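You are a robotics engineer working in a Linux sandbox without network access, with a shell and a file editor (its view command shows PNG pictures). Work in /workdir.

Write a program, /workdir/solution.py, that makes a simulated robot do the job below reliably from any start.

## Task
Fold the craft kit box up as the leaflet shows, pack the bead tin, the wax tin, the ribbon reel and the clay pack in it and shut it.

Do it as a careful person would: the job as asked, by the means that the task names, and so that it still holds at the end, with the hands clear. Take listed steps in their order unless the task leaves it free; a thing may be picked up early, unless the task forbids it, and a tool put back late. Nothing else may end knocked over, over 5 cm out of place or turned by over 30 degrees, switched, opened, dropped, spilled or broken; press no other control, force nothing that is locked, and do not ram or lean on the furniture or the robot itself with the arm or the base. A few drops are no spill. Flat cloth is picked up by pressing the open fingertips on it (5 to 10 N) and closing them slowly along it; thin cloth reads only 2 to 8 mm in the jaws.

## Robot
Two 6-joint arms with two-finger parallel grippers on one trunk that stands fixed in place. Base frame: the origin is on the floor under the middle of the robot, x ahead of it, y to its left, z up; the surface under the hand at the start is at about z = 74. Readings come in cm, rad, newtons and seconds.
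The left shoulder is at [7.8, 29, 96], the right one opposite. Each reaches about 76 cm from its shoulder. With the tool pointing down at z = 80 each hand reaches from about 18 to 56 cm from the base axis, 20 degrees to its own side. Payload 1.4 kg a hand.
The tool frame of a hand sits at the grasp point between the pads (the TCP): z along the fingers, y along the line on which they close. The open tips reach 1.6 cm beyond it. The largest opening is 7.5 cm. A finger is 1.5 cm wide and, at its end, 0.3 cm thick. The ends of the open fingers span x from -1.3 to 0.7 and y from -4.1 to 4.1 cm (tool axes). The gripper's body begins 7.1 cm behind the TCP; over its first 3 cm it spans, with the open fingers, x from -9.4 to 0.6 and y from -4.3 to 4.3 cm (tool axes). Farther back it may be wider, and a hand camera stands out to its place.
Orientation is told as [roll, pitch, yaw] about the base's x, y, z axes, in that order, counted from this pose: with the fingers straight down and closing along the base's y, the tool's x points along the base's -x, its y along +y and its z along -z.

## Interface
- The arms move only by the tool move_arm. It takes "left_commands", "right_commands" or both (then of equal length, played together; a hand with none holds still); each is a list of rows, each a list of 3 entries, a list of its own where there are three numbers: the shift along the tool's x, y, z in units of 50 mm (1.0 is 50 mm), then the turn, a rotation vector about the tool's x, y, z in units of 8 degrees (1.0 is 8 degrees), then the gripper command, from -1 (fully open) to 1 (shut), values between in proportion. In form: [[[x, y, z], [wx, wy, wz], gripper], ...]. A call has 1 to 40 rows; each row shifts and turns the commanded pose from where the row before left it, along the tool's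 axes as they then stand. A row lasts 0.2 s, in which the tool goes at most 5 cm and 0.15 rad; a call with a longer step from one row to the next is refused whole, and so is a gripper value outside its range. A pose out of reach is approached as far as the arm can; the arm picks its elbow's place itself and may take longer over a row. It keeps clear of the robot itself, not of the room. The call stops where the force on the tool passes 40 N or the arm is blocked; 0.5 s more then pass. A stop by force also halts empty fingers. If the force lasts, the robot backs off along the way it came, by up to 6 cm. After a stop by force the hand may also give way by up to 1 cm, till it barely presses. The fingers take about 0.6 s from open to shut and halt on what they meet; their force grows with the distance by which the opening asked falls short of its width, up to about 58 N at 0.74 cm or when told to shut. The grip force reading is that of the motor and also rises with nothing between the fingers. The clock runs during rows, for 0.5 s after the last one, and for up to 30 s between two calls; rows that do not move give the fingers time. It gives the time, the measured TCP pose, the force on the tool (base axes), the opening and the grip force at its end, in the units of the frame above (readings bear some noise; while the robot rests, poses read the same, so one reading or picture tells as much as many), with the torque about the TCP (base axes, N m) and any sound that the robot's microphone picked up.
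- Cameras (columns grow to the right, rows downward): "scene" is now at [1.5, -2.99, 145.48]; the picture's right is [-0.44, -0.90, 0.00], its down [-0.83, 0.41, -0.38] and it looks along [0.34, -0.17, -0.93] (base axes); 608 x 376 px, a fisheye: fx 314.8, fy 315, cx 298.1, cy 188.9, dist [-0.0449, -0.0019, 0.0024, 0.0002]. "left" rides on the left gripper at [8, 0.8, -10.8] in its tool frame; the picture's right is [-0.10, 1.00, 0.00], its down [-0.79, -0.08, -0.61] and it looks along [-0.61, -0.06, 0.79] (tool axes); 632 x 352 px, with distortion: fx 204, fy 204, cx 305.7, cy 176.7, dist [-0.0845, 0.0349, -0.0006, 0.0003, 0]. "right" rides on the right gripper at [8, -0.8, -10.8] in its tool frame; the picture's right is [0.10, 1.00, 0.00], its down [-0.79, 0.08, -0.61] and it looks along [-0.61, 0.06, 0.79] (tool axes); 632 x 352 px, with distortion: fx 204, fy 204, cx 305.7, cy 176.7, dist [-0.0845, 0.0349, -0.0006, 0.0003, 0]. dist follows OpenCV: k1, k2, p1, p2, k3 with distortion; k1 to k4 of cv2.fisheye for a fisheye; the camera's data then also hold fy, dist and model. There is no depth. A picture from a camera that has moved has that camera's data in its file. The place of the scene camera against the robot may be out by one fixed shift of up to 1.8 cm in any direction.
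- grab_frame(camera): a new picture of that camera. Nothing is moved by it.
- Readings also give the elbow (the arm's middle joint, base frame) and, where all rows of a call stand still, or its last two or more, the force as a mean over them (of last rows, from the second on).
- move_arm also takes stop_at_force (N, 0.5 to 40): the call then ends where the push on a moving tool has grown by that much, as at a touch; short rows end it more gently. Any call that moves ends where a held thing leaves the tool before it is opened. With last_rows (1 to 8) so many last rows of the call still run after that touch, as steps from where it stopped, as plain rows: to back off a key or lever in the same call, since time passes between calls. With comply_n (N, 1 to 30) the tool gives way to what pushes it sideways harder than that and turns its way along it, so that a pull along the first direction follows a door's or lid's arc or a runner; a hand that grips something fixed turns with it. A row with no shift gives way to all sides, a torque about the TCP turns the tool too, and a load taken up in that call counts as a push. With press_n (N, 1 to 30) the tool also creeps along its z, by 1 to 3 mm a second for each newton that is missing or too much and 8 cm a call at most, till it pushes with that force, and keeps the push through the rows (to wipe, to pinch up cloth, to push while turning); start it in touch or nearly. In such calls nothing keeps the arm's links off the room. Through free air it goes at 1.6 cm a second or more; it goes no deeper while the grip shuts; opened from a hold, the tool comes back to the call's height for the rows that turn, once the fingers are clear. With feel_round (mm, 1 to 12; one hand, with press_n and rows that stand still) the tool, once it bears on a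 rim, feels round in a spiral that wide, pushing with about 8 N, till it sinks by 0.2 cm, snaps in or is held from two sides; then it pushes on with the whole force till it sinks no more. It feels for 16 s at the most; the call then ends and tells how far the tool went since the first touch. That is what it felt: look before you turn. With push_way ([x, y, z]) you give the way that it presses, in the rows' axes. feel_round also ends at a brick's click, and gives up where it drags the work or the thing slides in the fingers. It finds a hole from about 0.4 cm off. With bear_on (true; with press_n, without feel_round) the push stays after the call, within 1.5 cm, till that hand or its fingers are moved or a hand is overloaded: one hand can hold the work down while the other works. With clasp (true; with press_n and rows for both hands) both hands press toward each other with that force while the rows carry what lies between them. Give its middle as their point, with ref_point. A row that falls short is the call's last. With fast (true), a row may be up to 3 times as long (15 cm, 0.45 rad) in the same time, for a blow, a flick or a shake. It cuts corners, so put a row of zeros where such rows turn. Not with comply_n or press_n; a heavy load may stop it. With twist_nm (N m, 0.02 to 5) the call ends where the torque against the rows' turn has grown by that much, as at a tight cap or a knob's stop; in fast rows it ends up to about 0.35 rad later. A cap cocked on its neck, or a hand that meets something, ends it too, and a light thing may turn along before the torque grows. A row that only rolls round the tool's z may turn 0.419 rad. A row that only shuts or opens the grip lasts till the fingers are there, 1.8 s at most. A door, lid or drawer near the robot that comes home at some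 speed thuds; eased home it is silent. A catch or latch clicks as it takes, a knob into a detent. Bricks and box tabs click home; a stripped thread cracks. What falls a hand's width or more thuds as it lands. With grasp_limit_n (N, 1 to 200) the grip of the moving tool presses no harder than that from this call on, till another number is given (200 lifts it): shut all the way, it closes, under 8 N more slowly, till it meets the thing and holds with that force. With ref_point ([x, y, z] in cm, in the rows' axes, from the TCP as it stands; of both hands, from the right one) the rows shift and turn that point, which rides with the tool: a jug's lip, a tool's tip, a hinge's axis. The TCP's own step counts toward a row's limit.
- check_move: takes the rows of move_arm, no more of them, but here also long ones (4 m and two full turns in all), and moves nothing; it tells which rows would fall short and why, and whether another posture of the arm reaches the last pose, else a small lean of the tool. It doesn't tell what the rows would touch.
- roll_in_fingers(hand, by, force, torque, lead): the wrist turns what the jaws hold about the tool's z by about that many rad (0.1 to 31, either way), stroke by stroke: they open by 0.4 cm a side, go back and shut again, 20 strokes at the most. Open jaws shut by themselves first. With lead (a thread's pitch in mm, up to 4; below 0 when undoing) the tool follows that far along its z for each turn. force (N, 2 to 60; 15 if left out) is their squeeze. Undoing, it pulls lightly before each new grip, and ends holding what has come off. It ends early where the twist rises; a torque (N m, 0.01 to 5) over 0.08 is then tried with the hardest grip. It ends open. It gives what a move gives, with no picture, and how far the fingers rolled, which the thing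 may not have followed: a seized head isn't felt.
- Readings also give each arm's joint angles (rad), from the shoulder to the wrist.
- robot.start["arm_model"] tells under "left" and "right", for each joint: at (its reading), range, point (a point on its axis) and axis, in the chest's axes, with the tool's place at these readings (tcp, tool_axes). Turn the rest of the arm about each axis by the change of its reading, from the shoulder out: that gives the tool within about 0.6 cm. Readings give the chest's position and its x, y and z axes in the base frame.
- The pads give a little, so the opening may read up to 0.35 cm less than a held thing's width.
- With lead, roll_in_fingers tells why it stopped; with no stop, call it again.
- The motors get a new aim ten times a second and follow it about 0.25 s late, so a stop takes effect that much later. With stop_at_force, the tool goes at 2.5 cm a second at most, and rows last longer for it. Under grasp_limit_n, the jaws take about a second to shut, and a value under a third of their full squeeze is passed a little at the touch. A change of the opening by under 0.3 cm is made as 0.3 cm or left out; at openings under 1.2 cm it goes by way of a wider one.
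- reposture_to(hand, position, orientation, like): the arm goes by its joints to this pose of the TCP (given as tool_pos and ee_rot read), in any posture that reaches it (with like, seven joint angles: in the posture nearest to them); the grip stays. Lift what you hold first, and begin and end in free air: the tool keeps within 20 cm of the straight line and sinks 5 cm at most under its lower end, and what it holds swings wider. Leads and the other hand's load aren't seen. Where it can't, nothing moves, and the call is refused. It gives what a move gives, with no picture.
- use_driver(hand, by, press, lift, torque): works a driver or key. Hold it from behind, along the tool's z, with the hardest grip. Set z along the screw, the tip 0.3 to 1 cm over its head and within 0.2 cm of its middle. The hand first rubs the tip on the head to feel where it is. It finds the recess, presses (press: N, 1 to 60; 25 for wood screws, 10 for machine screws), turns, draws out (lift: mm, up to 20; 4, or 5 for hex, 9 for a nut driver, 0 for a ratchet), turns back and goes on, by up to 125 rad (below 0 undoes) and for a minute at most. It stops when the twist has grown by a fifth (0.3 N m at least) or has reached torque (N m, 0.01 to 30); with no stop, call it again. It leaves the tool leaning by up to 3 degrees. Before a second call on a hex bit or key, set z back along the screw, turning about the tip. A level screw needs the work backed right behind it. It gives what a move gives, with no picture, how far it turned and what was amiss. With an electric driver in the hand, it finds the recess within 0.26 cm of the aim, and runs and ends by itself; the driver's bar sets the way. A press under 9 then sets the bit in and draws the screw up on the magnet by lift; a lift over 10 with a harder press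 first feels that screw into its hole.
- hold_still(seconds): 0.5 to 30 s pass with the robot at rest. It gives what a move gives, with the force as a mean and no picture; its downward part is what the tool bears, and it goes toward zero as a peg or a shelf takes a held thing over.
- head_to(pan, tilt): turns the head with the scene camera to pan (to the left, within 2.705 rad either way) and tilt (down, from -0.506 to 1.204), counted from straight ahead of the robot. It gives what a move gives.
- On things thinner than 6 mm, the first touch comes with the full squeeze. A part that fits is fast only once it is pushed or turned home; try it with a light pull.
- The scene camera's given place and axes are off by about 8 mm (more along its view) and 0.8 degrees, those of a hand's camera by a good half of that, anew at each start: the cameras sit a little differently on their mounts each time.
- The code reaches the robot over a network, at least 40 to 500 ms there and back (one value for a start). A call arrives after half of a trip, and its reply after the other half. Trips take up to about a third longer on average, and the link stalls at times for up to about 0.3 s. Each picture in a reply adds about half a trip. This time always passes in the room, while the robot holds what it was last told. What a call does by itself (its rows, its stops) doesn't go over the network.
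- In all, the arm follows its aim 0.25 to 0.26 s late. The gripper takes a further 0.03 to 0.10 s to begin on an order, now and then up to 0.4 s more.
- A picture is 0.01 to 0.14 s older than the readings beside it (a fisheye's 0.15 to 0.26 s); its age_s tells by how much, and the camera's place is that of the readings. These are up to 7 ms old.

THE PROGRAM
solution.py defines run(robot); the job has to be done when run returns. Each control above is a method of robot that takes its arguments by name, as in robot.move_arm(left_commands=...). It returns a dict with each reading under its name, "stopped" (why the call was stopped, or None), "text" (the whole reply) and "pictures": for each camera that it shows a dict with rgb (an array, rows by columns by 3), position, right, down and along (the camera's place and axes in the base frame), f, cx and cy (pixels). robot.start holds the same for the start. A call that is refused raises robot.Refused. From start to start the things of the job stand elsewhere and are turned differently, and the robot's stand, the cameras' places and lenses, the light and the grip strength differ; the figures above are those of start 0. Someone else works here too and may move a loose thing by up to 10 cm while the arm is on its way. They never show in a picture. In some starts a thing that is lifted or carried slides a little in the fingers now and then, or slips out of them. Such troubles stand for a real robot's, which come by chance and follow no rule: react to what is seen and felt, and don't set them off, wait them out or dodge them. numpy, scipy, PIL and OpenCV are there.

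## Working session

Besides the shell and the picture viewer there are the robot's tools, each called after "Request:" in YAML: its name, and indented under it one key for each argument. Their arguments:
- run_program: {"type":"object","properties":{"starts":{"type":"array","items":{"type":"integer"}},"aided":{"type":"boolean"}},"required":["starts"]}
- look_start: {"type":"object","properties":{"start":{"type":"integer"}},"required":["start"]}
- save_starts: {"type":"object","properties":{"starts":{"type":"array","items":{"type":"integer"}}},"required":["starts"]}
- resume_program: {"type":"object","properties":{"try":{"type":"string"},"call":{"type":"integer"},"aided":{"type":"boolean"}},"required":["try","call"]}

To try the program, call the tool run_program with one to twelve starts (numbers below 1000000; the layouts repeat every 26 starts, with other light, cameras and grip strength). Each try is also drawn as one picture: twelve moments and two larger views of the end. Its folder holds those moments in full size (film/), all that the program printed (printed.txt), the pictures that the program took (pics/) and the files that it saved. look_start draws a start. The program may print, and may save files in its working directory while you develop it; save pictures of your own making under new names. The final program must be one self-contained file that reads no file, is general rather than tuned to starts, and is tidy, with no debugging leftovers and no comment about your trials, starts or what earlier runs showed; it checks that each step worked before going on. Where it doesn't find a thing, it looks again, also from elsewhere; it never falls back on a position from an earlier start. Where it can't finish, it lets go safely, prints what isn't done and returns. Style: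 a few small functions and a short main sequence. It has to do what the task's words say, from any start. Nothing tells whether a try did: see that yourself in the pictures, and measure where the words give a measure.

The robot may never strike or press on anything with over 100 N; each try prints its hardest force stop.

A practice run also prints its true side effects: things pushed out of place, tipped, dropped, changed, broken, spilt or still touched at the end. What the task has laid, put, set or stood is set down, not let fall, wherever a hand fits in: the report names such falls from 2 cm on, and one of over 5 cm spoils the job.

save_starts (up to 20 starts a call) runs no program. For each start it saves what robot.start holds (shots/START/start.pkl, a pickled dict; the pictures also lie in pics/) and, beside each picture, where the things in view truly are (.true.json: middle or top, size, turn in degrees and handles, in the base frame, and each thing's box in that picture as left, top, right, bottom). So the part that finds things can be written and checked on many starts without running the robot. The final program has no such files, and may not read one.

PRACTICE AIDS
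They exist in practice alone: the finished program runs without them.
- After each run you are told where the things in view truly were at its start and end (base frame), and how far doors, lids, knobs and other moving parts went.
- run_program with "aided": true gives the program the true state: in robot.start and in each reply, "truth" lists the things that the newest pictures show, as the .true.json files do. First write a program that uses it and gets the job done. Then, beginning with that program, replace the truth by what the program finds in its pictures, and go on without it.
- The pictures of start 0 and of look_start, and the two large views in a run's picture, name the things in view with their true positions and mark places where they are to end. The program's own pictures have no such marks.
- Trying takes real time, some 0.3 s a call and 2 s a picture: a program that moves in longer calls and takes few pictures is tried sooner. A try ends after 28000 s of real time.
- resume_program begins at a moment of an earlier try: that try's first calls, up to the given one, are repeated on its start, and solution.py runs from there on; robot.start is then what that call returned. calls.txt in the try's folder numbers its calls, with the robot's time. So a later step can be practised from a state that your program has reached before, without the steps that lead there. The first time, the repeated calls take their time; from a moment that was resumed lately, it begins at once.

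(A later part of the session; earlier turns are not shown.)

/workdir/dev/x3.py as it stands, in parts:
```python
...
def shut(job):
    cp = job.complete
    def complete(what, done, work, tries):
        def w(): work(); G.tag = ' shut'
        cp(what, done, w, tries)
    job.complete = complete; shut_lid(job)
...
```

```bash
cd /workdir
for s in 0 1 2 3; do echo "#### $s"; cut -c1-200 runs/058_start$s/log.txt; cat runs/058_start$s/printed.txt | tail -5; done
```

```text
#### 0
room [ 52.3 -17.   79.9] [50.2 57.9 -5.3] [37.7 16.8 y-8] 
 catch c21 t39 #2 [37.7 17.2 y-8] 
 catch c32 t68 #4 [37.8 17.5 y-9] LS15
 catch c43 t96 #6 [37.6 16.9 y-9] LS29
 catch c54 t125 #8 [37.6 17.3 y-9] LS67
 overfold c63 t145 #10 [37.5 17.0 y-9] LS77 lfe-2 lbe-2
 overfold c72 t165 #12 [37.4 16.8 y-8] LS81 lfe-4 lbe-4
 catch c83 t195 #14 [37.5 16.8 y-8] RS14
 catch c94 t223 #16 [37.8 17.7 y-9] RS29
 catch c105 t249 #18 [37.9 17.6 y-9] RS68
 overfold c114 t269 #20 [38.0 18.0 y-9] RS75 rfe-2 rbe-3
 overfold c123 t288 #22 [38.1 18.1 y-10] RS80 rfe-8 rbe-8
== sides c123 t288 real 407
   slide l0 37,17,-10 31,12,-10 31,12,-10
   plans l0:(1,82) r9:(330,15,120,(15,15)) r11:(0,0)
 rbe sweep c140 t325 #27 [32.7 13.1 y-9] LS85 RS66 rbe78
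 rbe press c146 t340 #29 [32.7 13.0 y-9] RS77 rbe92
   slide r0 32,13,-9 31,3,21 30,4,21
   plans r0:(-1,82) l8:(330,15,300,(30,30)) l4:(0,-20)
   look 35 ls True -0.9,-0.5,0.9,0.0 {'LS': '76/70', 'lbe': '73/84'}
 lbe sweep c168 t387 #35 [31.2 4.6 y20] LS71 lbe84 RS84
   look 36 l True -1.0,-0.5,0.5,0.0 {'lbe': '74/84'}
 lbe press c174 t402 #37 [31.2 4.6 y20] LS78 lbe91
   slide l0 30,4,21 40,9,31 40,9,29
   plans l0:(1,82) r8:(270,15,0,(30,30)) r16:(0,0)
 rfe sweep c196 t463 #43 [41.3 9.8 y30] LS84 RS72 rfe65
 rfe press c202 t480 #45 [41.5 9.8 y31] RS70
   slide l0 41,9,31 49,15,21 49,15,20
   plans l0:(1,82) r4:(0,40)
 rfe press c224 t522 #51 [50.1 15.0 y21] RS78 rfe82
   plans r6:(-1,67) l14:(30,15,0,(30,30)) l16:(0,0)
 lfe sweep c239 t561 #55 [50.1 15.1 y20] LS74 lfe67 RS70
 lfe press c245 t576 #57 [50.2 15.1 y20] LS79 lfe80
== ears c249 t581 real 920
   slide l0 49,15,20 46,9,30 46,9,30
   plans l1:(1,87) r4:(1,-3,20,30)
   look 64 lrs True -0.7,-0.4,0.4,0.0 {'T': '83/76', 'lfe': '82/89', 'rfe': '83/89'}
 lock c300 t680 #64 [47.7 9.6 y29] F90 T76 I103 LS88 lfe90 RS88 rfe90
== front c300 t680 real 1064
   look 65 r True -0.7,-0.3,0.2,0.0 {'lfe': '82/89'}
   look 66 rs True -0.8,-0.4,-0.4,0.0 {'lfe': '82/89'}
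   slide r2 47,9,29 31,3,69 32,3,69
   slide l0 32,3,69 34,3,89 34,3,89
   look 69 l True -0.9,-0.3,-0.3,0.0 {'lfe': '82/89'}
   look 70 ls True -0.7,-0.5,0.3,0.0 {'lfe': '82/89'}
 tip c323 t740 #70 [34.7 3.5 y89] T80 I99 B30 LS90 rbe90
== back c323 t740 real 1151
   look 72 ls True -0.8,-0.4,0.1,0.0 {'rw': '9/22'}
 catch c334 t771 #72 [34.7 3.1 y90] B26 rw23
   look 73 l True -0.9,-0.2,0.5,0.0 {'rw': '16/22'}
   STOP 339 stopped in row 22 (left hand): the held thing left the tool; the commanded pose is now the measured one
   HALTED c339 stopped in row 22 (l
   STOP 340 stopped (left hand): the held thing left the tool; the commanded pose is now the measured one
   look 74 s True -0.7,-0.4,0.6,-4.0 {'rw': '18/35'}
 catch c355 t831 #76 [35.8 3.0 y92 t4] B21 rw80
 overfold c364 t856 #78 [35.8 3.0 y92 t4] rw96
   look 79 l True -1.0,-0.4,0.1,-4.0 {'lfe': '82/89'}
   look 80 ls True -0.5,-0.6,0.5,0.0 {'lfe': '82/89'}
   slide l3 35,3,92 58,9,152 59,8,152
   look 82 ls True -0.8,-0.6,0.3,0.0 {'lw': '27/18'}
 catch c382 t905 #82 [60.1 10.0 y151] B24 lw18
   look 83 l True -0.8,-0.6,0.4,0.0 {'lw': '26/18'}
   look 84 ls True -0.9,-0.6,0.9,0.0 {'lfe': '82/89'}
 catch c393 t935 #84 [60.4 10.0 y149] lw37
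 catch c404 t967 #86 [60.2 9.6 y150] lw90
== wings c404 t967 real 1486
   look 87 l True -0.8,-0.3,-0.1,0.0 {'lfe': '82/89'}
   look 88 ls True -0.8,-0.3,0.0,0.0 {'lfe': '82/89'}
   slide l16 59,9,150 58,12,170 58,12,169
   plans l17:(4,1,40)
   STOP 418 stopped in row 2 (left hand): the held thing left the tool; the commanded pose is now the measured one
   HALTED c418 stopped in row 2 (le
   look 92 ls True -0.8,-0.4,360.0,0.0 {}
   slide l3 59,12,169 58,12,199 58,13,199
   look 93 l True -0.9,-0.4,359.9,0.0 {}
   look 94 ls True -0.9,-0.4,360.4,0.0 {}
 catch c441 t1061 #94 [59.3 13.2 y-161] tk33 lbe89
   look 95 l True -1.1,-0.4,360.2,0.0 {}
   look 96 ls True -0.7,-0.4,359.6,0.0 {}
 catch c452 t1092 #96 [58.9 13.1 y-160] tk62
== tuck c452 t1092 real 1630
== down c452 t1092 real 1630
   look 98 l True -0.9,-0.3,359.6,0.0 {}
   look 99 ls True -0.7,-0.4,359.9,0.0 {}
   slide l2 58,13,200 46,12,210 46,12,209
   sighted 464 right clay pack 3 True 46.1,-20.2,170.0 true 47.0,-20.1,75.3 y171
 pick c466 clay pack r2 (20, 3.8) True w3.8
   look 101 r True -0.7,-0.3,359.7,0.0 {'lfe': '82/89'}
 lay c472 clay pack (3.5, 3.4) True
   sighted 474 right wax tin 3 True 47.9,-10.8,0.0 true 48.6,-10.6,75.3 y171
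 pick c476 wax tin r2 (20, 4.2) True w4.1
   look 103 r True -0.7,-0.5,359.8,0.0 {'lfe': '82/89'}
 lay c482 wax tin (3.5, -3.4) True
   sighted 484 right ribbon reel 3 True 55.1,-22.2,0.0 true 56.5,-21.6,75.3 y171
 pick c486 ribbon reel r7 (38, 5) True w4.9
   look 105 r True -0.7,-0.4,359.8,0.0 {'lfe': '82/89', 'rfe': '83/89', 'rbe': '89/80'}
 lay c492 ribbon reel (-2.6, -3.4) True
   sighted 494 right bead tin 3 True 57.1,-12.4,0.0 true 58.1,-12.1,75.3 y171
 pick c496 bead tin r7 (38, 4.8) True w4.7
   look 107 r True -1.0,-0.5,359.8,0.0 {'lfe': '82/89', 'rbe': '89/80'}
 lay c502 bead tin (-2.6, 3.4) True
   items -1.6,2.5,1.2 4.6,-3.7,1.2 -1.6,-4.3,1.2 4.2,3.0,1.2
== pack c504 t1215 real 1751
   look 108 l True -1.0,-0.4,359.7,0.0 {'lfe': '82/89', 'rbe': '89/80'}
   look 109 ls True -0.7,-0.3,359.6,0.0 {'rfe': '83/89', 'rbe': '89/80'}
   slide l0 46,12,209 43,9,249 43,9,248
   plans l4:(1,0) r2:(60,-12,0,12)
   look 110 l True -0.9,-0.2,360.0,0.0 {'lfe': '82/89', 'rbe': '89/80'}
   look 111 r True -1.1,0.0,359.6,0.0 {'lfe': '82/89'}
   TEXT 517 heard: click, click
   look 112 lrs True -0.8,-0.3,360.9,0.0 {'lfe': '82/89'}
   look 113 s True -0.7,-0.2,360.1,0.0 {}
 shut c529 t1283 #113 [43.4 10.1 y-113] B87 L93 tk86 RS90
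== shut c529 t1283 real 1837
last [43.4 10.1 y-113] 
end real 1839
#### 1
room [58.3 -0.4 37.1] [19.4 57.4 43.4] [33.3 11.1 y43] 
   slide l0 33,11,43 34,18,43 34,15,40
   slide l0 34,15,40 34,18,40 34,17,40
   plans l19:(0,1,-20)
 catch c37 t66 #6 [34.4 17.4 y40] RS21
   plans l20:(0,1,-20)
 catch c48 t93 #8 [34.1 18.0 y40] RS33
 catch c59 t121 #10 [34.0 18.2 y40] RS76
 overfold c68 t139 #12 [34.0 18.3 y40] RS80 rfe-7 rbe-7
   slide l0 34,18,40 49,27,-10 49,27,-10
 catch c86 t181 #16 [48.9 27.1 y-11] LS20
 catch c97 t208 #18 [49.0 26.3 y-10] LS34
   STOP 100 stopped in row 11 (left hand): the force on the tool passed its limit at 40 N (the readings are from after the stop); th
   HALTED c100 stopped in row 11 (l
   look 20 s True -0.0,-0.0,0.7,0.0 {'LS': '17/34'}
 catch c116 t250 #22 [49.1 26.6 y-10] LS70
 overfold c125 t270 #24 [49.1 26.5 y-10] LS81 lfe-7 lbe-7
 overfold c134 t289 #26 [49.1 26.4 y-9] LS85 lfe-12 lbe-12
== sides c134 t289 real 410
   slide l0 49,26,-9 46,15,41 46,15,40
   plans r62:(-1,67) l27:(210,15,180,(30,15)) l12:(180,20)
   look 31 ls True -0.2,-0.1,-0.1,0.0 {'LS': '82/73'}
 lfe sweep c152 t348 #31 [46.1 15.1 y39] LS74 lfe72 RS68 rfe2 rbe-6
   look 32 l True -0.3,0.0,-0.4,0.0 {'LS': '83/73'}
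 lfe press c158 t364 #33 [46.1 15.1 y39] LS84 lfe86
   slide l0 46,15,39 37,15,59 37,15,58
   plans l2:(1,82) r6:(240,15,0,(30,15)) r7:(0,30)
   HALTED c177 a hand has strayed
 rfe sweep c186 t424 #39 [39.8 16.2 y65] RS70 rfe68
   slide l0 40,16,65 43,24,55 43,24,55
   plans l0:(1,82) r4:(0,40)
   look 44 rs True -0.2,-0.1,-0.9,0.0 {'rfe': '82/90'}
 rfe press c203 t460 #44 [43.0 23.9 y55] RS76 rfe90
   slide l0 43,24,54 34,6,54 34,7,54
   plans r0:(-1,82) l14:(0,15,120,(30,15)) l3:(0,-40)
 lbe sweep c226 t513 #50 [35.3 6.5 y53] LS75 lbe74 RS85
 lbe press c232 t526 #52 [35.3 6.5 y53] LS80 lbe89
   slide l15 35,6,53 34,0,113 33,-0,111
   plans r19:(1,82) l6:(300,15,180,(30,15)) l4:(180,-40)
 rbe sweep c255 t581 #58 [33.9 -0.1 y112] LS86 RS68 rbe68
 rbe press c261 t598 #60 [33.9 -0.1 y112] RS80 rbe87
== ears c265 t602 real 922
   plans l7:(-1,87) r2:(-1,0,-20,30)
   HALTED c304 a hand has strayed
   look 65 s True -0.2,-0.0,-0.8,0.0 {'T': '55/41', 'I': '38/1', 'RS': '88/80'}
   plans l4:(-1,87) r6:(-1,0,-10,30)
   look 66 r False 1.4,0.1,3.2,0.0 {'F': '44/85', 'T': '55/48', 'I': '38/1', 'RS': '88/80'}
   look 67 sr False -5.1,17.1,-178.5,0.0 {'F': '44/85', 'T': '55/48', 'I': '38/1', 'RS': '88/80'}
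   HALTED c316 the box is not seen
   look 68 s False -4.9,17.1,-178.5,0.0 {'T': '55/41', 'I': '38/1', 'RS': '88/80'}
   look 69 s True -0.2,0.1,-1.0,0.0 {'T': '56/41', 'I': '38/1', 'RS': '87/80'}
   look 70 l True -0.3,0.1,-0.9,0.0 {'F': '45/52', 'T': '54/41', 'I': '38/1'}
   look 71 ls True -0.3,-0.2,-0.4,0.0 {'F': '43/52', 'T': '55/41', 'I': '39/1'}
   slide l0 30,6,105 34,0,105 34,-0,105
   plans l4:(-1,87) r4:(-1,0,-10,30)
   look 72 r True -0.3,-0.0,-0.3,0.0 {'T': '47/41', 'I': '45/1'}
   look 73 l True -0.6,-0.1,-1.0,0.0 {'I': '45/1'}
   look 74 r True -0.5,-0.1,0.2,0.0 {'I': '47/1'}
   STOP 350 stopped in row 2 (right hand): the held thing left the tool; the commanded pose is now the measured one
   HALTED c350 stopped in row 2 (ri
   look 75 s True -0.2,-0.1,-0.4,0.0 {'T': '47/41', 'I': '50/1'}
   plans l4:(-1,87) r4:(-1,0,-10,30)
   look 76 r True -0.3,-0.2,-0.6,0.0 {'I': '48/1', 'RS': '89/80'}
   look 77 l True -0.6,-0.2,-0.1,0.0 {'I': '49/1'}
   look 78 r True -0.3,-0.1,0.2,0.0 {'I': '52/1'}
   HALTED c375 a hand has strayed
   look 79 s True -0.2,-0.2,0.4,0.0 {'T': '26/51'}
   plans l4:(-1,87) r4:(-1,0,-10,30)
   look 80 r True -0.2,-0.3,0.5,0.0 {'F': '61/51', 'T': '25/51', 'I': '8/1', 'RS': '90/81'}
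   look 81 l True -0.3,-0.2,-0.1,0.0 {'F': '60/51', 'T': '28/51', 'RS': '89/80'}
   look 82 r True -0.2,-0.6,1.1,0.0 {'F': '57/50', 'T': '36/51'}
   look 83 lrs True 0.4,-0.0,0.9,-14.0 {'T': '52/22', 'I': '37/93', 'RS': '95/85'}
 lock c426 t908 #83 [33.9 5.7 y96 t14] F54 T22 I94 B-5 L-2 RS86 rfe85
FAILED the front wall is not locked
last [33.9 5.7 y96 t14] 
end real 1408
#### 2
room [ 48.2 -26.6  74.8] [51.4 49.6  1.6] [34.9 14.2 y-19] 
 catch c21 t43 #2 [35.2 14.7 y-20] RS15
 catch c32 t73 #4 [35.4 14.9 y-19] RS31
 catch c43 t101 #6 [35.3 14.8 y-19] RS68
 overfold c52 t123 #8 [35.5 15.1 y-19] RS78 rfe-4 rbe-4
 overfold c61 t144 #10 [35.5 15.3 y-19] RS83 rfe-7 rbe-7
   slide r0 35,15,-19 34,3,-9 33,3,-8
 catch c81 t199 #14 [33.7 3.6 y-8] LS16
 catch c92 t229 #16 [33.7 3.6 y-9] LS30
 catch c103 t257 #18 [33.8 3.2 y-8] LS64
   STOP 108 stopped in row 1 (left hand): the held thing left the tool; the commanded pose is now the measured one
   HALTED c108 stopped in row 1 (le
 overfold c122 t302 #22 [33.2 1.7 y-10] LS78
 overfold c131 t323 #24 [33.1 1.3 y-10] LS80 lfe-3 lbe-3
== sides c131 t323 real 441
   slide r0 33,1,-10 31,0,20 31,-0,20
   plans r0:(-1,82) l8:(330,15,300,(30,30)) l4:(0,-10)
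 lbe sweep c149 t368 #29 [32.0 -0.2 y20] LS69 lbe84
 lbe press c155 t384 #31 [32.0 -0.2 y20] LS78 lbe92
   slide r2 32,-1,20 31,9,-10 32,8,-11
   plans l0:(1,82) r9:(0,15,120,(15,15)) r4:(0,0)
 rbe sweep c178 t434 #37 [32.1 8.2 y-10] LS85 RS75 rbe82
 rbe press c184 t449 #39 [32.0 8.2 y-10] RS79 rbe92
   slide r0 32,8,-10 49,9,-30 49,9,-31
   plans l2:(1,82) r9:(180,15,60,(15,15)) r4:(180,20)
   look 45 rs True -0.3,0.1,-2.4,0.0 {'RS': '83/74'}
 rfe sweep c207 t509 #45 [49.2 8.6 y-30] RS74 rfe75
   look 46 r True -0.3,-0.0,-2.1,0.0 {'RS': '83/74'}
 rfe press c213 t524 #47 [49.3 8.6 y-30] RS79 rfe87
   slide l2 49,8,-31 52,6,19 52,6,19
   plans r2:(-1,82) l7:(210,15,300,(30,15)) l6:(0,30)
 lfe sweep c236 t587 #53 [52.8 5.9 y19] LS70 lfe73 RS85
 lfe press c242 t607 #55 [52.8 5.9 y19] LS76 lfe86
== ears c246 t612 real 932
   slide l0 52,6,18 49,6,18 50,6,20
   plans l2:(1,87) r4:(1,-3,20,30)
 lock c299 t719 #62 [50.6 5.6 y20] F90 T77 I102 LS88 lfe90 RS89 rfe90
== front c299 t719 real 1109
   slide l0 50,5,20 37,-3,50 37,-3,50
   plans l71:(1,87)
 tip c314 t764 #66 [37.8 -1.2 y51] B30 LS90 rbe90
== back c314 t764 real 1180
   slide r0 37,-2,51 58,-3,131 58,-4,133
 catch c334 t824 #70 [59.3 -3.3 y132] B25 LS88 lw24
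   STOP 341 stopped in row 2 (left hand): the held thing left the tool; the commanded pose is now the measured one
   HALTED c341 stopped in row 2 (le
   slide r0 59,-4,126 58,-3,136 58,-3,137
 overfold c363 t905 #76 [58.9 -2.2 y137] lw84
 overfold c372 t931 #78 [59.0 -2.3 y137] lw95
   slide r3 58,-3,137 58,3,167 58,3,168
 catch c392 t987 #82 [58.9 3.7 y168] rw22
 catch c403 t1020 #84 [59.1 3.1 y169] rw38
 catch c414 t1051 #86 [59.2 3.5 y169] rw87
 overfold c423 t1078 #88 [59.2 3.5 y169] rw94
== wings c423 t1078 real 1582
   plans l17:(2,1,40)
   STOP 430 stopped in row 2 (left hand): the held thing left the tool; the commanded pose is now the measured one
   HALTED c430 stopped in row 2 (le
   look 92 ls True -0.5,-0.4,359.9,0.0 {}
   slide l13 59,3,169 58,12,219 58,12,219
   look 93 l True -0.7,-0.4,359.3,0.0 {}
   look 94 ls True -0.4,-0.5,359.6,0.0 {}
 catch c453 t1167 #94 [59.2 12.2 y-142] tk31
   look 95 l True -0.6,-0.4,359.2,0.0 {}
   look 96 ls True -0.4,-0.4,359.8,0.0 {}
 catch c464 t1198 #96 [58.8 12.0 y-142] tk61
== tuck c464 t1198 real 1721
== down c464 t1198 real 1721
   look 98 l True -0.7,-0.4,360.0,0.0 {}
   look 99 ls True -0.5,-0.5,359.2,0.0 {}
   slide l2 58,12,218 52,6,198 53,7,197
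   sighted 476 right clay pack 3 True 50.8,-33.4,70.0 true 51.2,-32.9,75.3 y75
 pick c478 clay pack r2 (20, 3.8) True w3.9
   STOP 479 stopped in row 4 (right hand): the held thing left the tool; the commanded pose is now the measured one
   look 101 r True -0.3,-0.4,358.7,0.0 {}
 lay c486 clay pack (3.5, 3.4) True
   sighted 488 right bead tin 3 True 43.6,-21.8,0.0 true 44.4,-21.1,75.3 y75
 pick c490 bead tin r2 (20, 4.8) True w4.6
   look 103 r True -0.4,-0.5,358.6,0.0 {}
 lay c496 bead tin (3.5, -3.4) True
   sighted 498 right wax tin 3 True 41.2,-30.8,0.0 true 42.0,-30.4,75.3 y75
 pick c500 wax tin r5 (30, 4.2) True w4.1
   look 105 r True -0.3,-0.4,358.5,0.0 {'rbe': '90/82'}
 lay c506 wax tin (-2.6, 3.4) True
   plans r20:(-2.6,-3.4)
   sighted 508 right ribbon reel 3 True 52.4,-24.0,0.0 true 53.7,-23.6,75.3 y75
 pick c510 ribbon reel r5 (30, 5) True w4.8
   look 107 r True -0.3,-0.4,358.6,0.0 {'rbe': '90/82'}
 lay c516 ribbon reel (-2.6, -3.4) True
   items 3.2,-3.2,1.2 -3.2,3.3,1.2 -2.4,-4.0,1.2 3.9,3.5,1.2
== pack c518 t1335 real 1860
   look 108 l True -0.7,-0.4,359.8,0.0 {'rbe': '90/82'}
   look 109 ls True -0.5,-0.4,-0.7,0.0 {'rbe': '90/82'}
   slide l2 53,7,197 40,3,107 42,4,106
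   plans r0:(-1,0) l0:(-60,0,0,12)
   look 110 r True -0.6,-0.3,-0.7,0.0 {'rbe': '90/82'}
   TEXT 539 heard: click, click
   look 113 s True -0.6,-0.2,-0.7,0.0 {'tk': '92/85'}
 shut c544 t1410 #113 [42.0 1.4 y108] T81 I98 B88 L94 tk86 LS90 lbe90
== shut c544 t1410 real 1955
last [42.0 1.4 y108] 
end real 1956
#### 3
room [62.  -8.2  2.8] [17.6 59.1 47.8] [29.7 14.2 y48] 
   slide l0 30,15,49 37,6,49 35,8,56
 catch c30 t61 #4 [34.3 8.2 y55] RS25
 catch c41 t90 #6 [34.4 8.2 y55] RS72
 overfold c50 t109 #8 [33.6 10.0 y51] RS75
   look 9 r False 0.1,0.3,0.5,0.0 {}
   look 11 rs True 0.1,0.4,0.6,0.0 {'RS': '71/79'}
 overfold c60 t128 #11 [33.4 10.2 y50] RS80 rfe-6 rbe-6
   look 12 r True 0.0,0.3,0.4,0.0 {'RS': '72/79'}
 overfold c69 t148 #13 [33.3 10.3 y50] RS84 rfe-12 rbe-12
   slide l0 33,10,51 40,21,21 40,21,21
 catch c88 t194 #17 [39.8 20.2 y20] LS19
 catch c99 t222 #19 [39.9 19.9 y20] LS34
 catch c110 t247 #21 [39.9 20.1 y20] LS68
 overfold c119 t266 #23 [39.9 19.9 y20] LS76 lfe-2 lbe-3
 overfold c128 t284 #25 [39.9 19.7 y20] LS79
== sides c128 t284 real 416
   slide l0 40,20,21 34,6,31 34,6,31
   plans r0:(-1,82) l6:(30,15,180,(30,15)) l4:(0,-20)
 lbe sweep c146 t327 #30 [34.1 6.0 y30] LS71 lbe76
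 lbe press c152 t341 #32 [34.1 6.0 y30] LS77 lbe90
   slide r0 34,6,31 37,-3,61 37,-3,61
   plans l0:(1,82) r8:(270,15,0,(30,30)) r4:(0,40)
 rfe sweep c175 t392 #38 [37.1 -3.1 y61] LS84 RS71 rfe61
 rfe press c181 t407 #40 [37.1 -3.1 y61] RS83 rfe86
   slide l8 37,-3,61 34,6,121 34,6,120
   plans l0:(-1,82) r16:(180,15,0,(15,15)) r3:(180,40)
 lfe sweep c203 t460 #46 [33.5 4.7 y121] LS68 lfe72 RS85
 lfe press c209 t473 #48 [33.5 4.7 y121] LS75 lfe89
   plans r4:(1,82) l6:(300,15,180,(30,15)) l4:(180,-40)
 rbe sweep c224 t508 #52 [34.2 4.7 y120] LS84 RS66 rbe43
   plans r3:(1,82) l11:(210,15,180,(30,30)) l6:(180,-30)
 rbe sweep c239 t539 #56 [33.8 4.6 y120] rbe64
 rbe press c245 t553 #58 [33.8 4.5 y120] RS80 rbe82
== ears c249 t558 real 880
   plans l4:(-1,87) r2:(-1,0,-20,30)
 lock c286 t632 #63 [33.8 4.6 y119] F90 T77 I102 B2 LS89 RS89 rfe90
== front c286 t632 real 978
   slide l3 34,5,119 40,3,89 40,3,90
   plans l17:(1,87)
   TEXT 298 heard: click, click
 tip c301 t667 #67 [40.0 2.8 y91] T80 I98 B30 LS92
== back c301 t667 real 1024
   STOP 308 stopped in row 2 (left hand): the held thing left the tool; the commanded pose is now the measured one
   HALTED c308 stopped in row 2 (le
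   slide l0 40,3,90 40,6,100 41,6,100
   STOP 326 stopped in row 6 (left hand): the arm was blocked; the commanded pose is now the measured one
   HALTED c326 stopped in row 6 (le
 catch c342 t770 #75 [40.6 5.0 y98 t4] B20 LS89 lw71
 overfold c351 t794 #77 [40.6 4.9 y97 t3] lw91
   slide l0 41,6,98 40,-3,108 40,-3,109
 catch c369 t838 #81 [39.0 -4.5 y110] B25 lbe88 rw27
   slide l0 39,-4,110 40,-3,100 40,-3,101
 catch c387 t881 #85 [39.7 -3.8 y101] rw82
 overfold c396 t905 #87 [39.8 -3.7 y101] rw97
== wings c396 t905 real 1365
   STOP 403 stopped in row 2 (left hand): the held thing left the tool; the commanded pose is now the measured one
   HALTED c403 stopped in row 2 (le
 catch c419 t967 #91 [39.6 -3.4 y101] tk54
== tuck c419 t967 real 1445
== down c419 t967 real 1445
   slide l0 40,-3,101 37,6,111 37,6,111
   sighted 431 right ribbon reel 3 True 56.0,-14.2,0.0 true 56.4,-15.0,75.3 y92
 pick c433 ribbon reel r2 (20, 5) True w4.8
 lay c439 ribbon reel (-2.6, -3.4) True
   sighted 441 right bead tin 3 True 66.0,-14.0,0.0 true 66.0,-14.6,75.3 y92
 pick c443 bead tin r7 (38, 4.8) True w4.7
 lay c449 bead tin (3.5, 3.4) True
   sighted 451 right clay pack 3 True 56.0,-4.6,90.0 true 56.0,-5.4,75.3 y92
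 pick c453 clay pack r21 (30, 3.8) True w4.0
 lay c459 clay pack (3.5, -3.4) True
   sighted 461 right wax tin 3 True 65.8,-4.4,0.0 true 65.7,-5.0,75.3 y92
 pick c463 wax tin r13 (45, 4.2) True w4.1
 lay c469 wax tin (-2.6, 3.4) True
   items 3.0,4.3,1.2 -2.8,4.3,1.2 -4.2,-3.3,1.2 4.2,-2.5,1.2
== pack c471 t1089 real 1563
   slide l0 37,6,111 40,0,101 40,0,101
   plans r0:(-1,0) l0:(-60,0,0,12)
   look 107 rls True 0.3,0.9,0.5,0.0 {'L': '66/55', 'rbe': '80/90'}
   look 108 s True 0.3,1.0,0.2,0.0 {'rbe': '80/89'}
 shut c497 t1154 #108 [39.7 -4.3 y99] B88 L88 tk91 lbe90 rbe89
== shut c497 t1154 real 1644
last [39.7 -4.3 y99] 
end real 1645
```

```bash
cd /workdir; cut -c1-420 tmp/mwhole.txt
```

```text
0 (37,16,-8) l2 l2 l2 l2 | >l0(31,15,-18) l0+r9+r9 >l2(31,3,22) r0+l7+l4 >l0(49,18,-18) l2+r11+r7 >l0(52,18,2) r5+l22+l4 | >l0(46,9,32) l1+r4 | >r2(31,6,52) l30 | >l2(28,12,-8) l4 l4 >r2(31,21,-28) l4 l4 >l3(40,30,-98) l4 | l1 | >l0(43,15,-118) r0 c:r2/20 r10 w:r2/20 r14 r:r7/38 r20 b:r10/45 | >l0(46,6,-98) l0+r2 | c241 t752 p122 cpu34/7 slack(0.0, 'lay')
1 (33,11,43) >l0(34,21,43) l9 l9 >l0(43,18,23) l2 l2 | r4+l19+l4 >l0(43,18,33) l0+r8+r4 >l0(49,21,13) r3+l59+l16 >r15(34,6,83) r17+l22+l3 | l6+r15 | >l0(37,12,63) l22 | >l2(43,0,113) l2 l2 >l0(49,3,123) l4 l4 >l0(46,6,93) l4 | l1 | >l0(40,21,63) r2 b:r5/30 l0 r:l5/30 r4 c:r13/45 >l0(43,21,73) r2 w:r29/45 | >l0(37,12,73) r2+l1 | c247 t776 p125 cpu41/14 apart(-0.46, 'work')
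2 (34,14,-19) l4 l4 >l0(37,12,-39) l2 l2 | l0+r7+r4 >r0(49,0,-19) r0+l12+l4 >l2(52,6,-19) l2+r7+r6 >r2(37,0,41) r0+l8+l4 | >l0(49,3,31) l3+r4 | >l0(43,-3,51) l28 | >l0(55,-9,121) l2 l2 >l0(52,-9,121) l3 l3 >l0(43,-9,81) l2 | l1 | >l0(40,0,101) r0 c:r0/10 r0 b:r0/10 r0 w:r0/10 r2 r:r0/10 | r0+l0 | c231 t713 p119 cpu24/3
3 (29,14,48) >l0(34,3,48) r2 r2 >r2(43,12,8) l2 l2 | >l0(34,6,28) r0+l7+l4 >l0(37,0,48) l2+r7+r4 >l0(49,15,-2) r2+l11+l12 >r6(37,0,98) r0+l12+l4 | l6+r2 | >l0(43,9,58) l12 | >l3(49,9,118) l2 l2 l6 l6 >l0(55,9,108) l2 | l1 | >l0(43,15,88) r2 r:r7/38 r1 b:r10/45 r0 c:r21/30 r1 w:r11/45 | r0+l1 | c235 t741 p119 cpu26/7
4 (38,19,0) l2 l2 >l0(40,21,0) l2 l2 | >l0(40,21,-30) r3+l9+l18 >l4(34,30,-50) l2+r24+r7 >l6(31,24,-30) r2+l31+l4 >l0(49,18,10) l0+r16+r6 | l2+r25 | >l13(31,33,-70) l34 | l4 l4 l11 l11 >l0(31,33,-60) l18 | l2 | >l2(34,24,-40) l8 c:l14/20 l0 b:l2/20 l0 w:l0/10 l10 r:l5/30 | >l0(37,15,-90) l2+r2 | c227 t721 p116 cpu30/4 slack(0.0, 'work') room(-2.51, 'work', 15, array([18., 13., 86.]))
5 (39,15,9) l2 l2 l5 l5 | >l0(52,12,-1) l0+r7+r4 r3+l19+l4 >l3(34,6,29) r0+l8+l4 >l1(34,21,-41) l0+r9+r4 | >l0(49,9,19) l2+r4 | >l0(31,30,-81) l25 | l4 l4 >l3(31,24,-51) l2 l2 >l3(31,33,-71) l9 | l4 | >l4(34,21,-41) l8 c:l17/30 r14 b:r2/20 l7 r:l7/38 >l0(40,12,-31) r1 w:r2/20 | >l0(43,6,-71) l0+r4 | c235 t740 p119 cpu27/4 slack(0.0, 'lay')
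6 (33,18,53) >l0(34,27,53) l4 l4 >l0(40,27,43) l2 l2 | l0+r8+r4 >l0(37,12,43) r2+l6+l4 >l0(34,9,113) l0+r20+r3 r8+l6+l4 | l6+r2 | >l0(28,21,63) l13 | l9 l9 >l3(31,18,33) l2 l2 >l2(34,15,63) l4 | l1 | l0 b:l5/30 r0 w:r5/30 l2 r:l7/38 DRAW r22 c:r22/45 | r6+l2 | c225 t711 p110 cpu20/5
7 (35,19,-8) l2 l2 l2 l2 | >l0(34,21,-38) l0+r9+r4 >l0(40,21,-48) r0+l15+l4 >l0(52,18,2) l0+r7+r4 >r3(37,3,42) r0+l6+l4 | >l0(43,9,42) l1+r4 | >l0(40,6,52) l24 | >l5(46,-9,122) l2 l2 >l0(52,-6,122) l4 l4 >l0(49,-3,102) l2 | l1 | >l0(40,6,112) r0 c:r0/10 r0 b:r0/10 r2 w:r0/10 r0 r:r2/20 | r0+l0 | c232 t709 p119 cpu25/3
8 (45,17,-37) l2 l2 l2 l2 | r3+l6+l4 >l0(31,9,3) l0+r17+r6 r0+l9+l4 >l0(49,9,23) l0+r11+r4 | l2+r4 | >l0(40,6,53) l18 | >l3(49,6,133) l4 l4 >l0(55,6,123) l2 l2 l2 | l2 | >r0(43,6,133) r0 c:r5/30 r0 r:r0/10 r2 w:r2/20 r11 b:r5/30 | r6+l0 | c214 t665 p107 cpu21/4
9 (35,16,2) l2 l2 >l0(40,24,-8) l2 l2 | >l0(43,15,-38) r0+l12+l4 >l0(34,21,-28) l0+r11+r18 >l0(31,18,22) r2+l8+l4 >l2(49,21,12) l0+r11+r4 | >l0(49,12,12) l2+r6 | >l0(31,33,-78) l9 | l4 l4 >l3(31,33,-58) l2 l2 l21 | l2 | >l0(34,33,-58) l10 c:l19/38 l0 b:l1/10 l0 w:l0/10 l6 r:l5/30 | >l0(37,15,-88) l0+r2 | c233 t744 p119 cpu32/3 slack(0.0, 'pick')
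10 (40,20,-33) l2 l2 l6 l6 | >l0(43,18,-33) r0+l8+l4 >l0(31,12,-13) l0+r13+r4 >l5(31,9,47) r0+l6+l3 >l2(52,15,-13) l1+r7+r6 | >l2(40,24,-63) r6+l5 | >l0(37,33,-73) l6 | l4 l4 >l1(31,27,-63) l6 l6 >l1(40,33,-83) l6 | l1 | >l0(46,12,-3) r2 c:r2/20 l0 b:l2/20 l0 w:l5/30 l6 r:l5/30 | >l2(43,9,-83) l0+r2 | c233 t734 p119 cpu28/4
11 (35,20,-13) l2 l2 >l0(37,18,-13) l2 l2 | >l0(34,18,-23) l0+r13+r12 >l2(34,30,-53) r5+l11+l3 >l2(31,12,27) r0+l18+l4 >l8(49,15,7) l0+r16+r9 | l2+r6 | >l10(31,33,-73) l25 | l2 l2 l4 l4 l15 | l2 | >l2(34,24,-43) l0 c:l2/20 l0 b:l5/30 l0 w:l5/30 l6 r:l0/10 | >l0(37,15,-93) l2+r2 | c223 t702 p113 cpu29/4 slack(0.0, 'work') room(-3.06, 'work', 15, array([18., 12., 87.]))
12 (42,11,9) l23 l23 >l0(40,9,-41) l2 l2 | l0+r13+r4 >l0(46,6,-11) r3+l25+l16 >l0(46,6,-21) l2+r10+r17 >r0(31,3,29) r3+l37+l4 | >r0(46,6,-21) r6+l9 | >r0(40,15,-51) r53 | >r2(28,18,-21) l4 l4 >r2(28,9,-21) l13 >r0(28,12,-21) l4 >r0(31,18,-51) r10 | >r0(31,15,-51) l4 | >l0(34,12,-41) r0 c:r0/10 r2 b:r0/10 r2 w:r2/20 l2 r:l5/30 | >r2(43,3,-71) l4+r4 | c254 t797 p128 cpu47/7 slack(0.0, 'work') room(-3.18, 'work', 31, ar
13 (33,12,-1) l4 l4 l4 l4 | >l0(31,12,-11) l0+r9+r5 >r2(31,-3,39) r0+l9+l4 >r3(52,6,-1) l0+r11+r4 r8+l14+l4 | >l0(49,3,19) l3+r4 | >l16(28,27,-81) l24 | l4 l4 >l4(31,21,-51) l2 l2 >l4(31,24,-71) r4 | l2 | >l2(37,9,-11) r0 c:r2/20 r2 b:r0/10 r2 w:r2/20 r2 r:r2/20 | >l0(37,3,-91) l2+r0 | c231 t704 p116 cpu28/6 slack(0.0, 'work')
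14 (34,7,69) >l0(37,12,69) l24 l24 >l0(34,21,9) l4 l4 | >l0(31,9,49) r0+l9+l3 >r0(37,-3,69) l2+r8+r4 >l0(37,-3,109) l2+r16+r3 r0+l12+l4 | l4+r4 | >l2(28,9,109) l12 | >l0(40,-9,109) l2 l2 >l0(40,0,99) l4 l4 l4 | l1 | >l2(34,6,99) l0 w:l5/30 l0 b:l6/30 r1 c:r17/45 DRAW >l0(34,12,49) l11 r:l17/45 | >l0(34,9,79) r2+l0 | c242 t762 p122 cpu23/3 slack(0.0, 'pick') room(-4.25, 'work', 20, array([18., 15., 86.]))
15 (39,17,29) >l0(40,24,29) l4 l4 >l0(46,24,9) l2 l2 | >l0(46,24,39) l0+r11+r4 >l0(52,18,9) r3+l24+l6 >l3(37,3,59) r2+l6+l3 >l0(37,0,89) r0+l22+l4 | l4+r8 | >l0(37,3,89) l12 | l7 l7 >l0(43,3,109) l4 l4 >l0(49,3,99) l2 | l1 | >l0(37,6,89) r0 b:r5/30 r0 w:r5/30 l2 r:l7/38 DRAW >l0(37,9,79) r13 c:r28/45 | r0+l0 | c244 t770 p122 cpu31/8 room(-4.4, 'work', 21, array([17., 20., 85.]))
16 (36,17,-33) l2 l2 l4 l4 | l0+r9+r6 >l0(49,18,-23) r3+l12+l4 >l2(55,15,-3) l2+r7+r4 >l3(31,3,37) r0+l6+l3 | >l2(46,12,27) l1+r6 | >l0(31,33,-73) l25 | l2 l2 l4 l4 l15 | l1 | >l0(31,15,-23) r2 c:r2/20 r8 b:r2/20 l0 w:l5/30 >l0(34,6,-3) r0 r:r2/20 | >l0(43,6,-73) l0+r3 | c228 t725 p113 cpu33/4 slack(-0.0, 'work') room(-3.06, 'work', 15, array([18., 12., 87.]))
17 (40,11,8) l2 l2 l9 l9 | >l0(34,6,28) r0+l7+l4 >r2(55,6,-22) l2+r7+r4 r3+l8+l4 >l2(40,12,-52) l0+r6+r3 | r2+l7 | >l0(43,24,-92) l6 | >l0(34,33,-62) l2 l2 >l2(28,27,-22) l2 l2 >l2(31,18,-52) r7 | l4 | >l0(37,15,-52) r0 c:r2/20 r2 b:r2/20 r10 w:r2/20 r18 r:r5/30 | >l0(43,9,-82) l0+r2 | c232 t731 p116 cpu21/3 slack(0.0, 'lay')
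18 (31,15,-14) l9 l9 >l0(43,15,-14) l2 l2 | >l0(43,12,-24) r0+l12+l16 >r0(49,9,-24) l2+r9+r4 >l2(31,21,-24) l0+r9+r18 >l2(28,9,16) r0+l20+l4 | >r60(49,9,6) l11+r4 | >l24(28,33,-74) l6 | l2 l2 >l4(31,30,-54) l2 l2 >l4(31,33,-74) l15 | l2 | >l2(34,15,-24) l0 c:l0/10 l0 b:l7/38 r5 w:r2/20 l9 r:l5/30 | >l0(40,9,-64) l1+r4 | c238 t735 p122 cpu36/7 slack(0.0, 'work') room(-2.94, 'slide', 14, array([20., -3., 86.]))
19 (48,21,-2) l4 l4 >l0(43,15,8) l2 l2 | >l0(49,15,-12) r2+l14+l4 >l2(55,15,-2) l2+r7+r4 >l2(37,9,28) r0+l13+l4 >l0(34,21,-2) l0+r28+r21 | >l0(43,12,28) l2+r9 | >r15(37,3,78) l43 | >l0(34,6,78) l6 l6 >l0(46,0,118) l2 l2 >l0(49,-3,108) l2 | l1 | >l2(43,15,108) r11 b:r0/10 r0 w:r5/30 l1 r:l5/30 >l34(37,12,8) r16 c:r19/38 | >l0(40,12,88) r0+l0 | c250 t793 p128 cpu26/3 slack(0.0, 'work') room(-4.4, 'work', 27, array([17.
20 (39,16,59) l20 l20 >l3(31,3,49) r4 r4 | r0+l13+l3 >r2(40,6,59) l0+r8+r4 >l0(40,-3,109) l2+r10+r3 r0+l12+l4 | l4+r4 | >l0(37,0,89) l22 | l11 l11 >l0(46,-6,119) l2 l2 >l0(43,-6,89) l2 | l1 | >l0(37,3,79) r0 b:r5/30 l3 r:l14/38 r1 w:r33/45 DRAW >l2(34,9,59) l2 c:l63/45 | r9+l2 | c231 t731 p113 cpu20/3 slack(0.0, 'work') room(-4.4, 'work', 20, array([17., 19., 85.]))
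21 (42,20,38) >l0(46,21,38) l20 l20 >l0(46,24,8) l2 l2 | >l0(49,21,28) l0+r11+r4 >l0(49,21,18) r5+l34+l16 >l2(34,6,48) r0+l8+l3 >l0(31,15,18) l2+r28+r11 | >l0(37,9,68) l2+r7 | >l0(37,9,58) l39 | >l2(37,3,88) l4 l4 >l0(49,3,118) l4 l4 >l0(55,6,108) l2 | l1 | >l0(40,18,58) r0 c:r5/30 l0 w:l5/30 l0 b:l5/30 r13 r:r9/38 | >l0(40,12,88) r0+l2 | c250 t795 p128 cpu39/10 slack(0.0, 'work') room(-4.4, 'work', 27, array([17., 2
22 (33,11,5) l4 l4 l4 l4 | >l0(34,9,-15) l0+r9+r4 >r0(34,-3,35) r0+l8+l4 >r2(55,6,-15) l2+r7+r4 >l2(43,9,-25) r2+l8+l12 | >l0(49,3,15) l9+r4 | >l12(28,27,-85) l14 | >l2(31,27,-85) l4 l4 >l4(31,24,-55) l2 l2 r16 | l4 | >l0(31,15,-25) r0 c:r2/20 r8 b:r2/20 >l5(28,6,-5) r0 w:r5/30 r5 r:r0/10 | >l7(34,12,-85) l0+r0 | c242 t754 p122 cpu40/6 slack(0.0, 'lay')
23 (31,20,-13) >l0(43,12,-13) l6 l6 >l0(43,9,-23) l20 l20 | >l0(46,9,-13) l2+r9+r29 l0+r28+r15 >l2(46,12,-3) r2+l15+l24 >l15(31,3,17) r47+l32+l4 | >r15(46,9,7) l2+r36 | >l26(31,18,-33) FAILED no place was found where the hands can reach the box | c131 t403 p79 cpu37/11
24 (40,20,-15) l2 l2 l2 l2 | >l0(46,15,-35) r0+l8+l4 >l0(34,27,-55) l0+r21+r4 >l2(31,12,25) r0+l6+l4 >r0(49,6,-25) l2+r9+r4 | >l2(49,12,15) l2+r6 | >l0(31,30,-85) l9 | l4 l4 >l3(34,27,-65) l2 l2 >l2(52,30,-115) l2 | l1 | >l0(40,30,-115) l8 c:l17/30 l0 b:l5/30 l0 w:l2/20 l12 r:l12/38 | >l0(37,15,-105) l0+r2 | c233 t742 p119 cpu32/4
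25 (29,15,4) l6 l6 >l2(37,18,-6) l4 l4 | >l0(34,18,-26) l0+r20+r7 >l1(28,9,14) r0+l7+l4 >r13(46,12,-26) l2+r14+r4 r0+l14+l4 | >l0(49,12,14) l2+r6 | >l0(31,33,-76) l15 | l4 l4 >l2(34,33,-76) l2 l2 >l0(37,33,-96) l23 | l1 | >l0(34,27,-46) l0 c:l2/20 l0 b:l5/30 l0 w:l2/20 l6 r:l5/30 | >l0(37,15,-86) l0+r2 | c232 t725 p119 cpu32/4 slack(0.0, 'lay') room(-3.43, 'work', 20, array([18., 10., 89.]))
```

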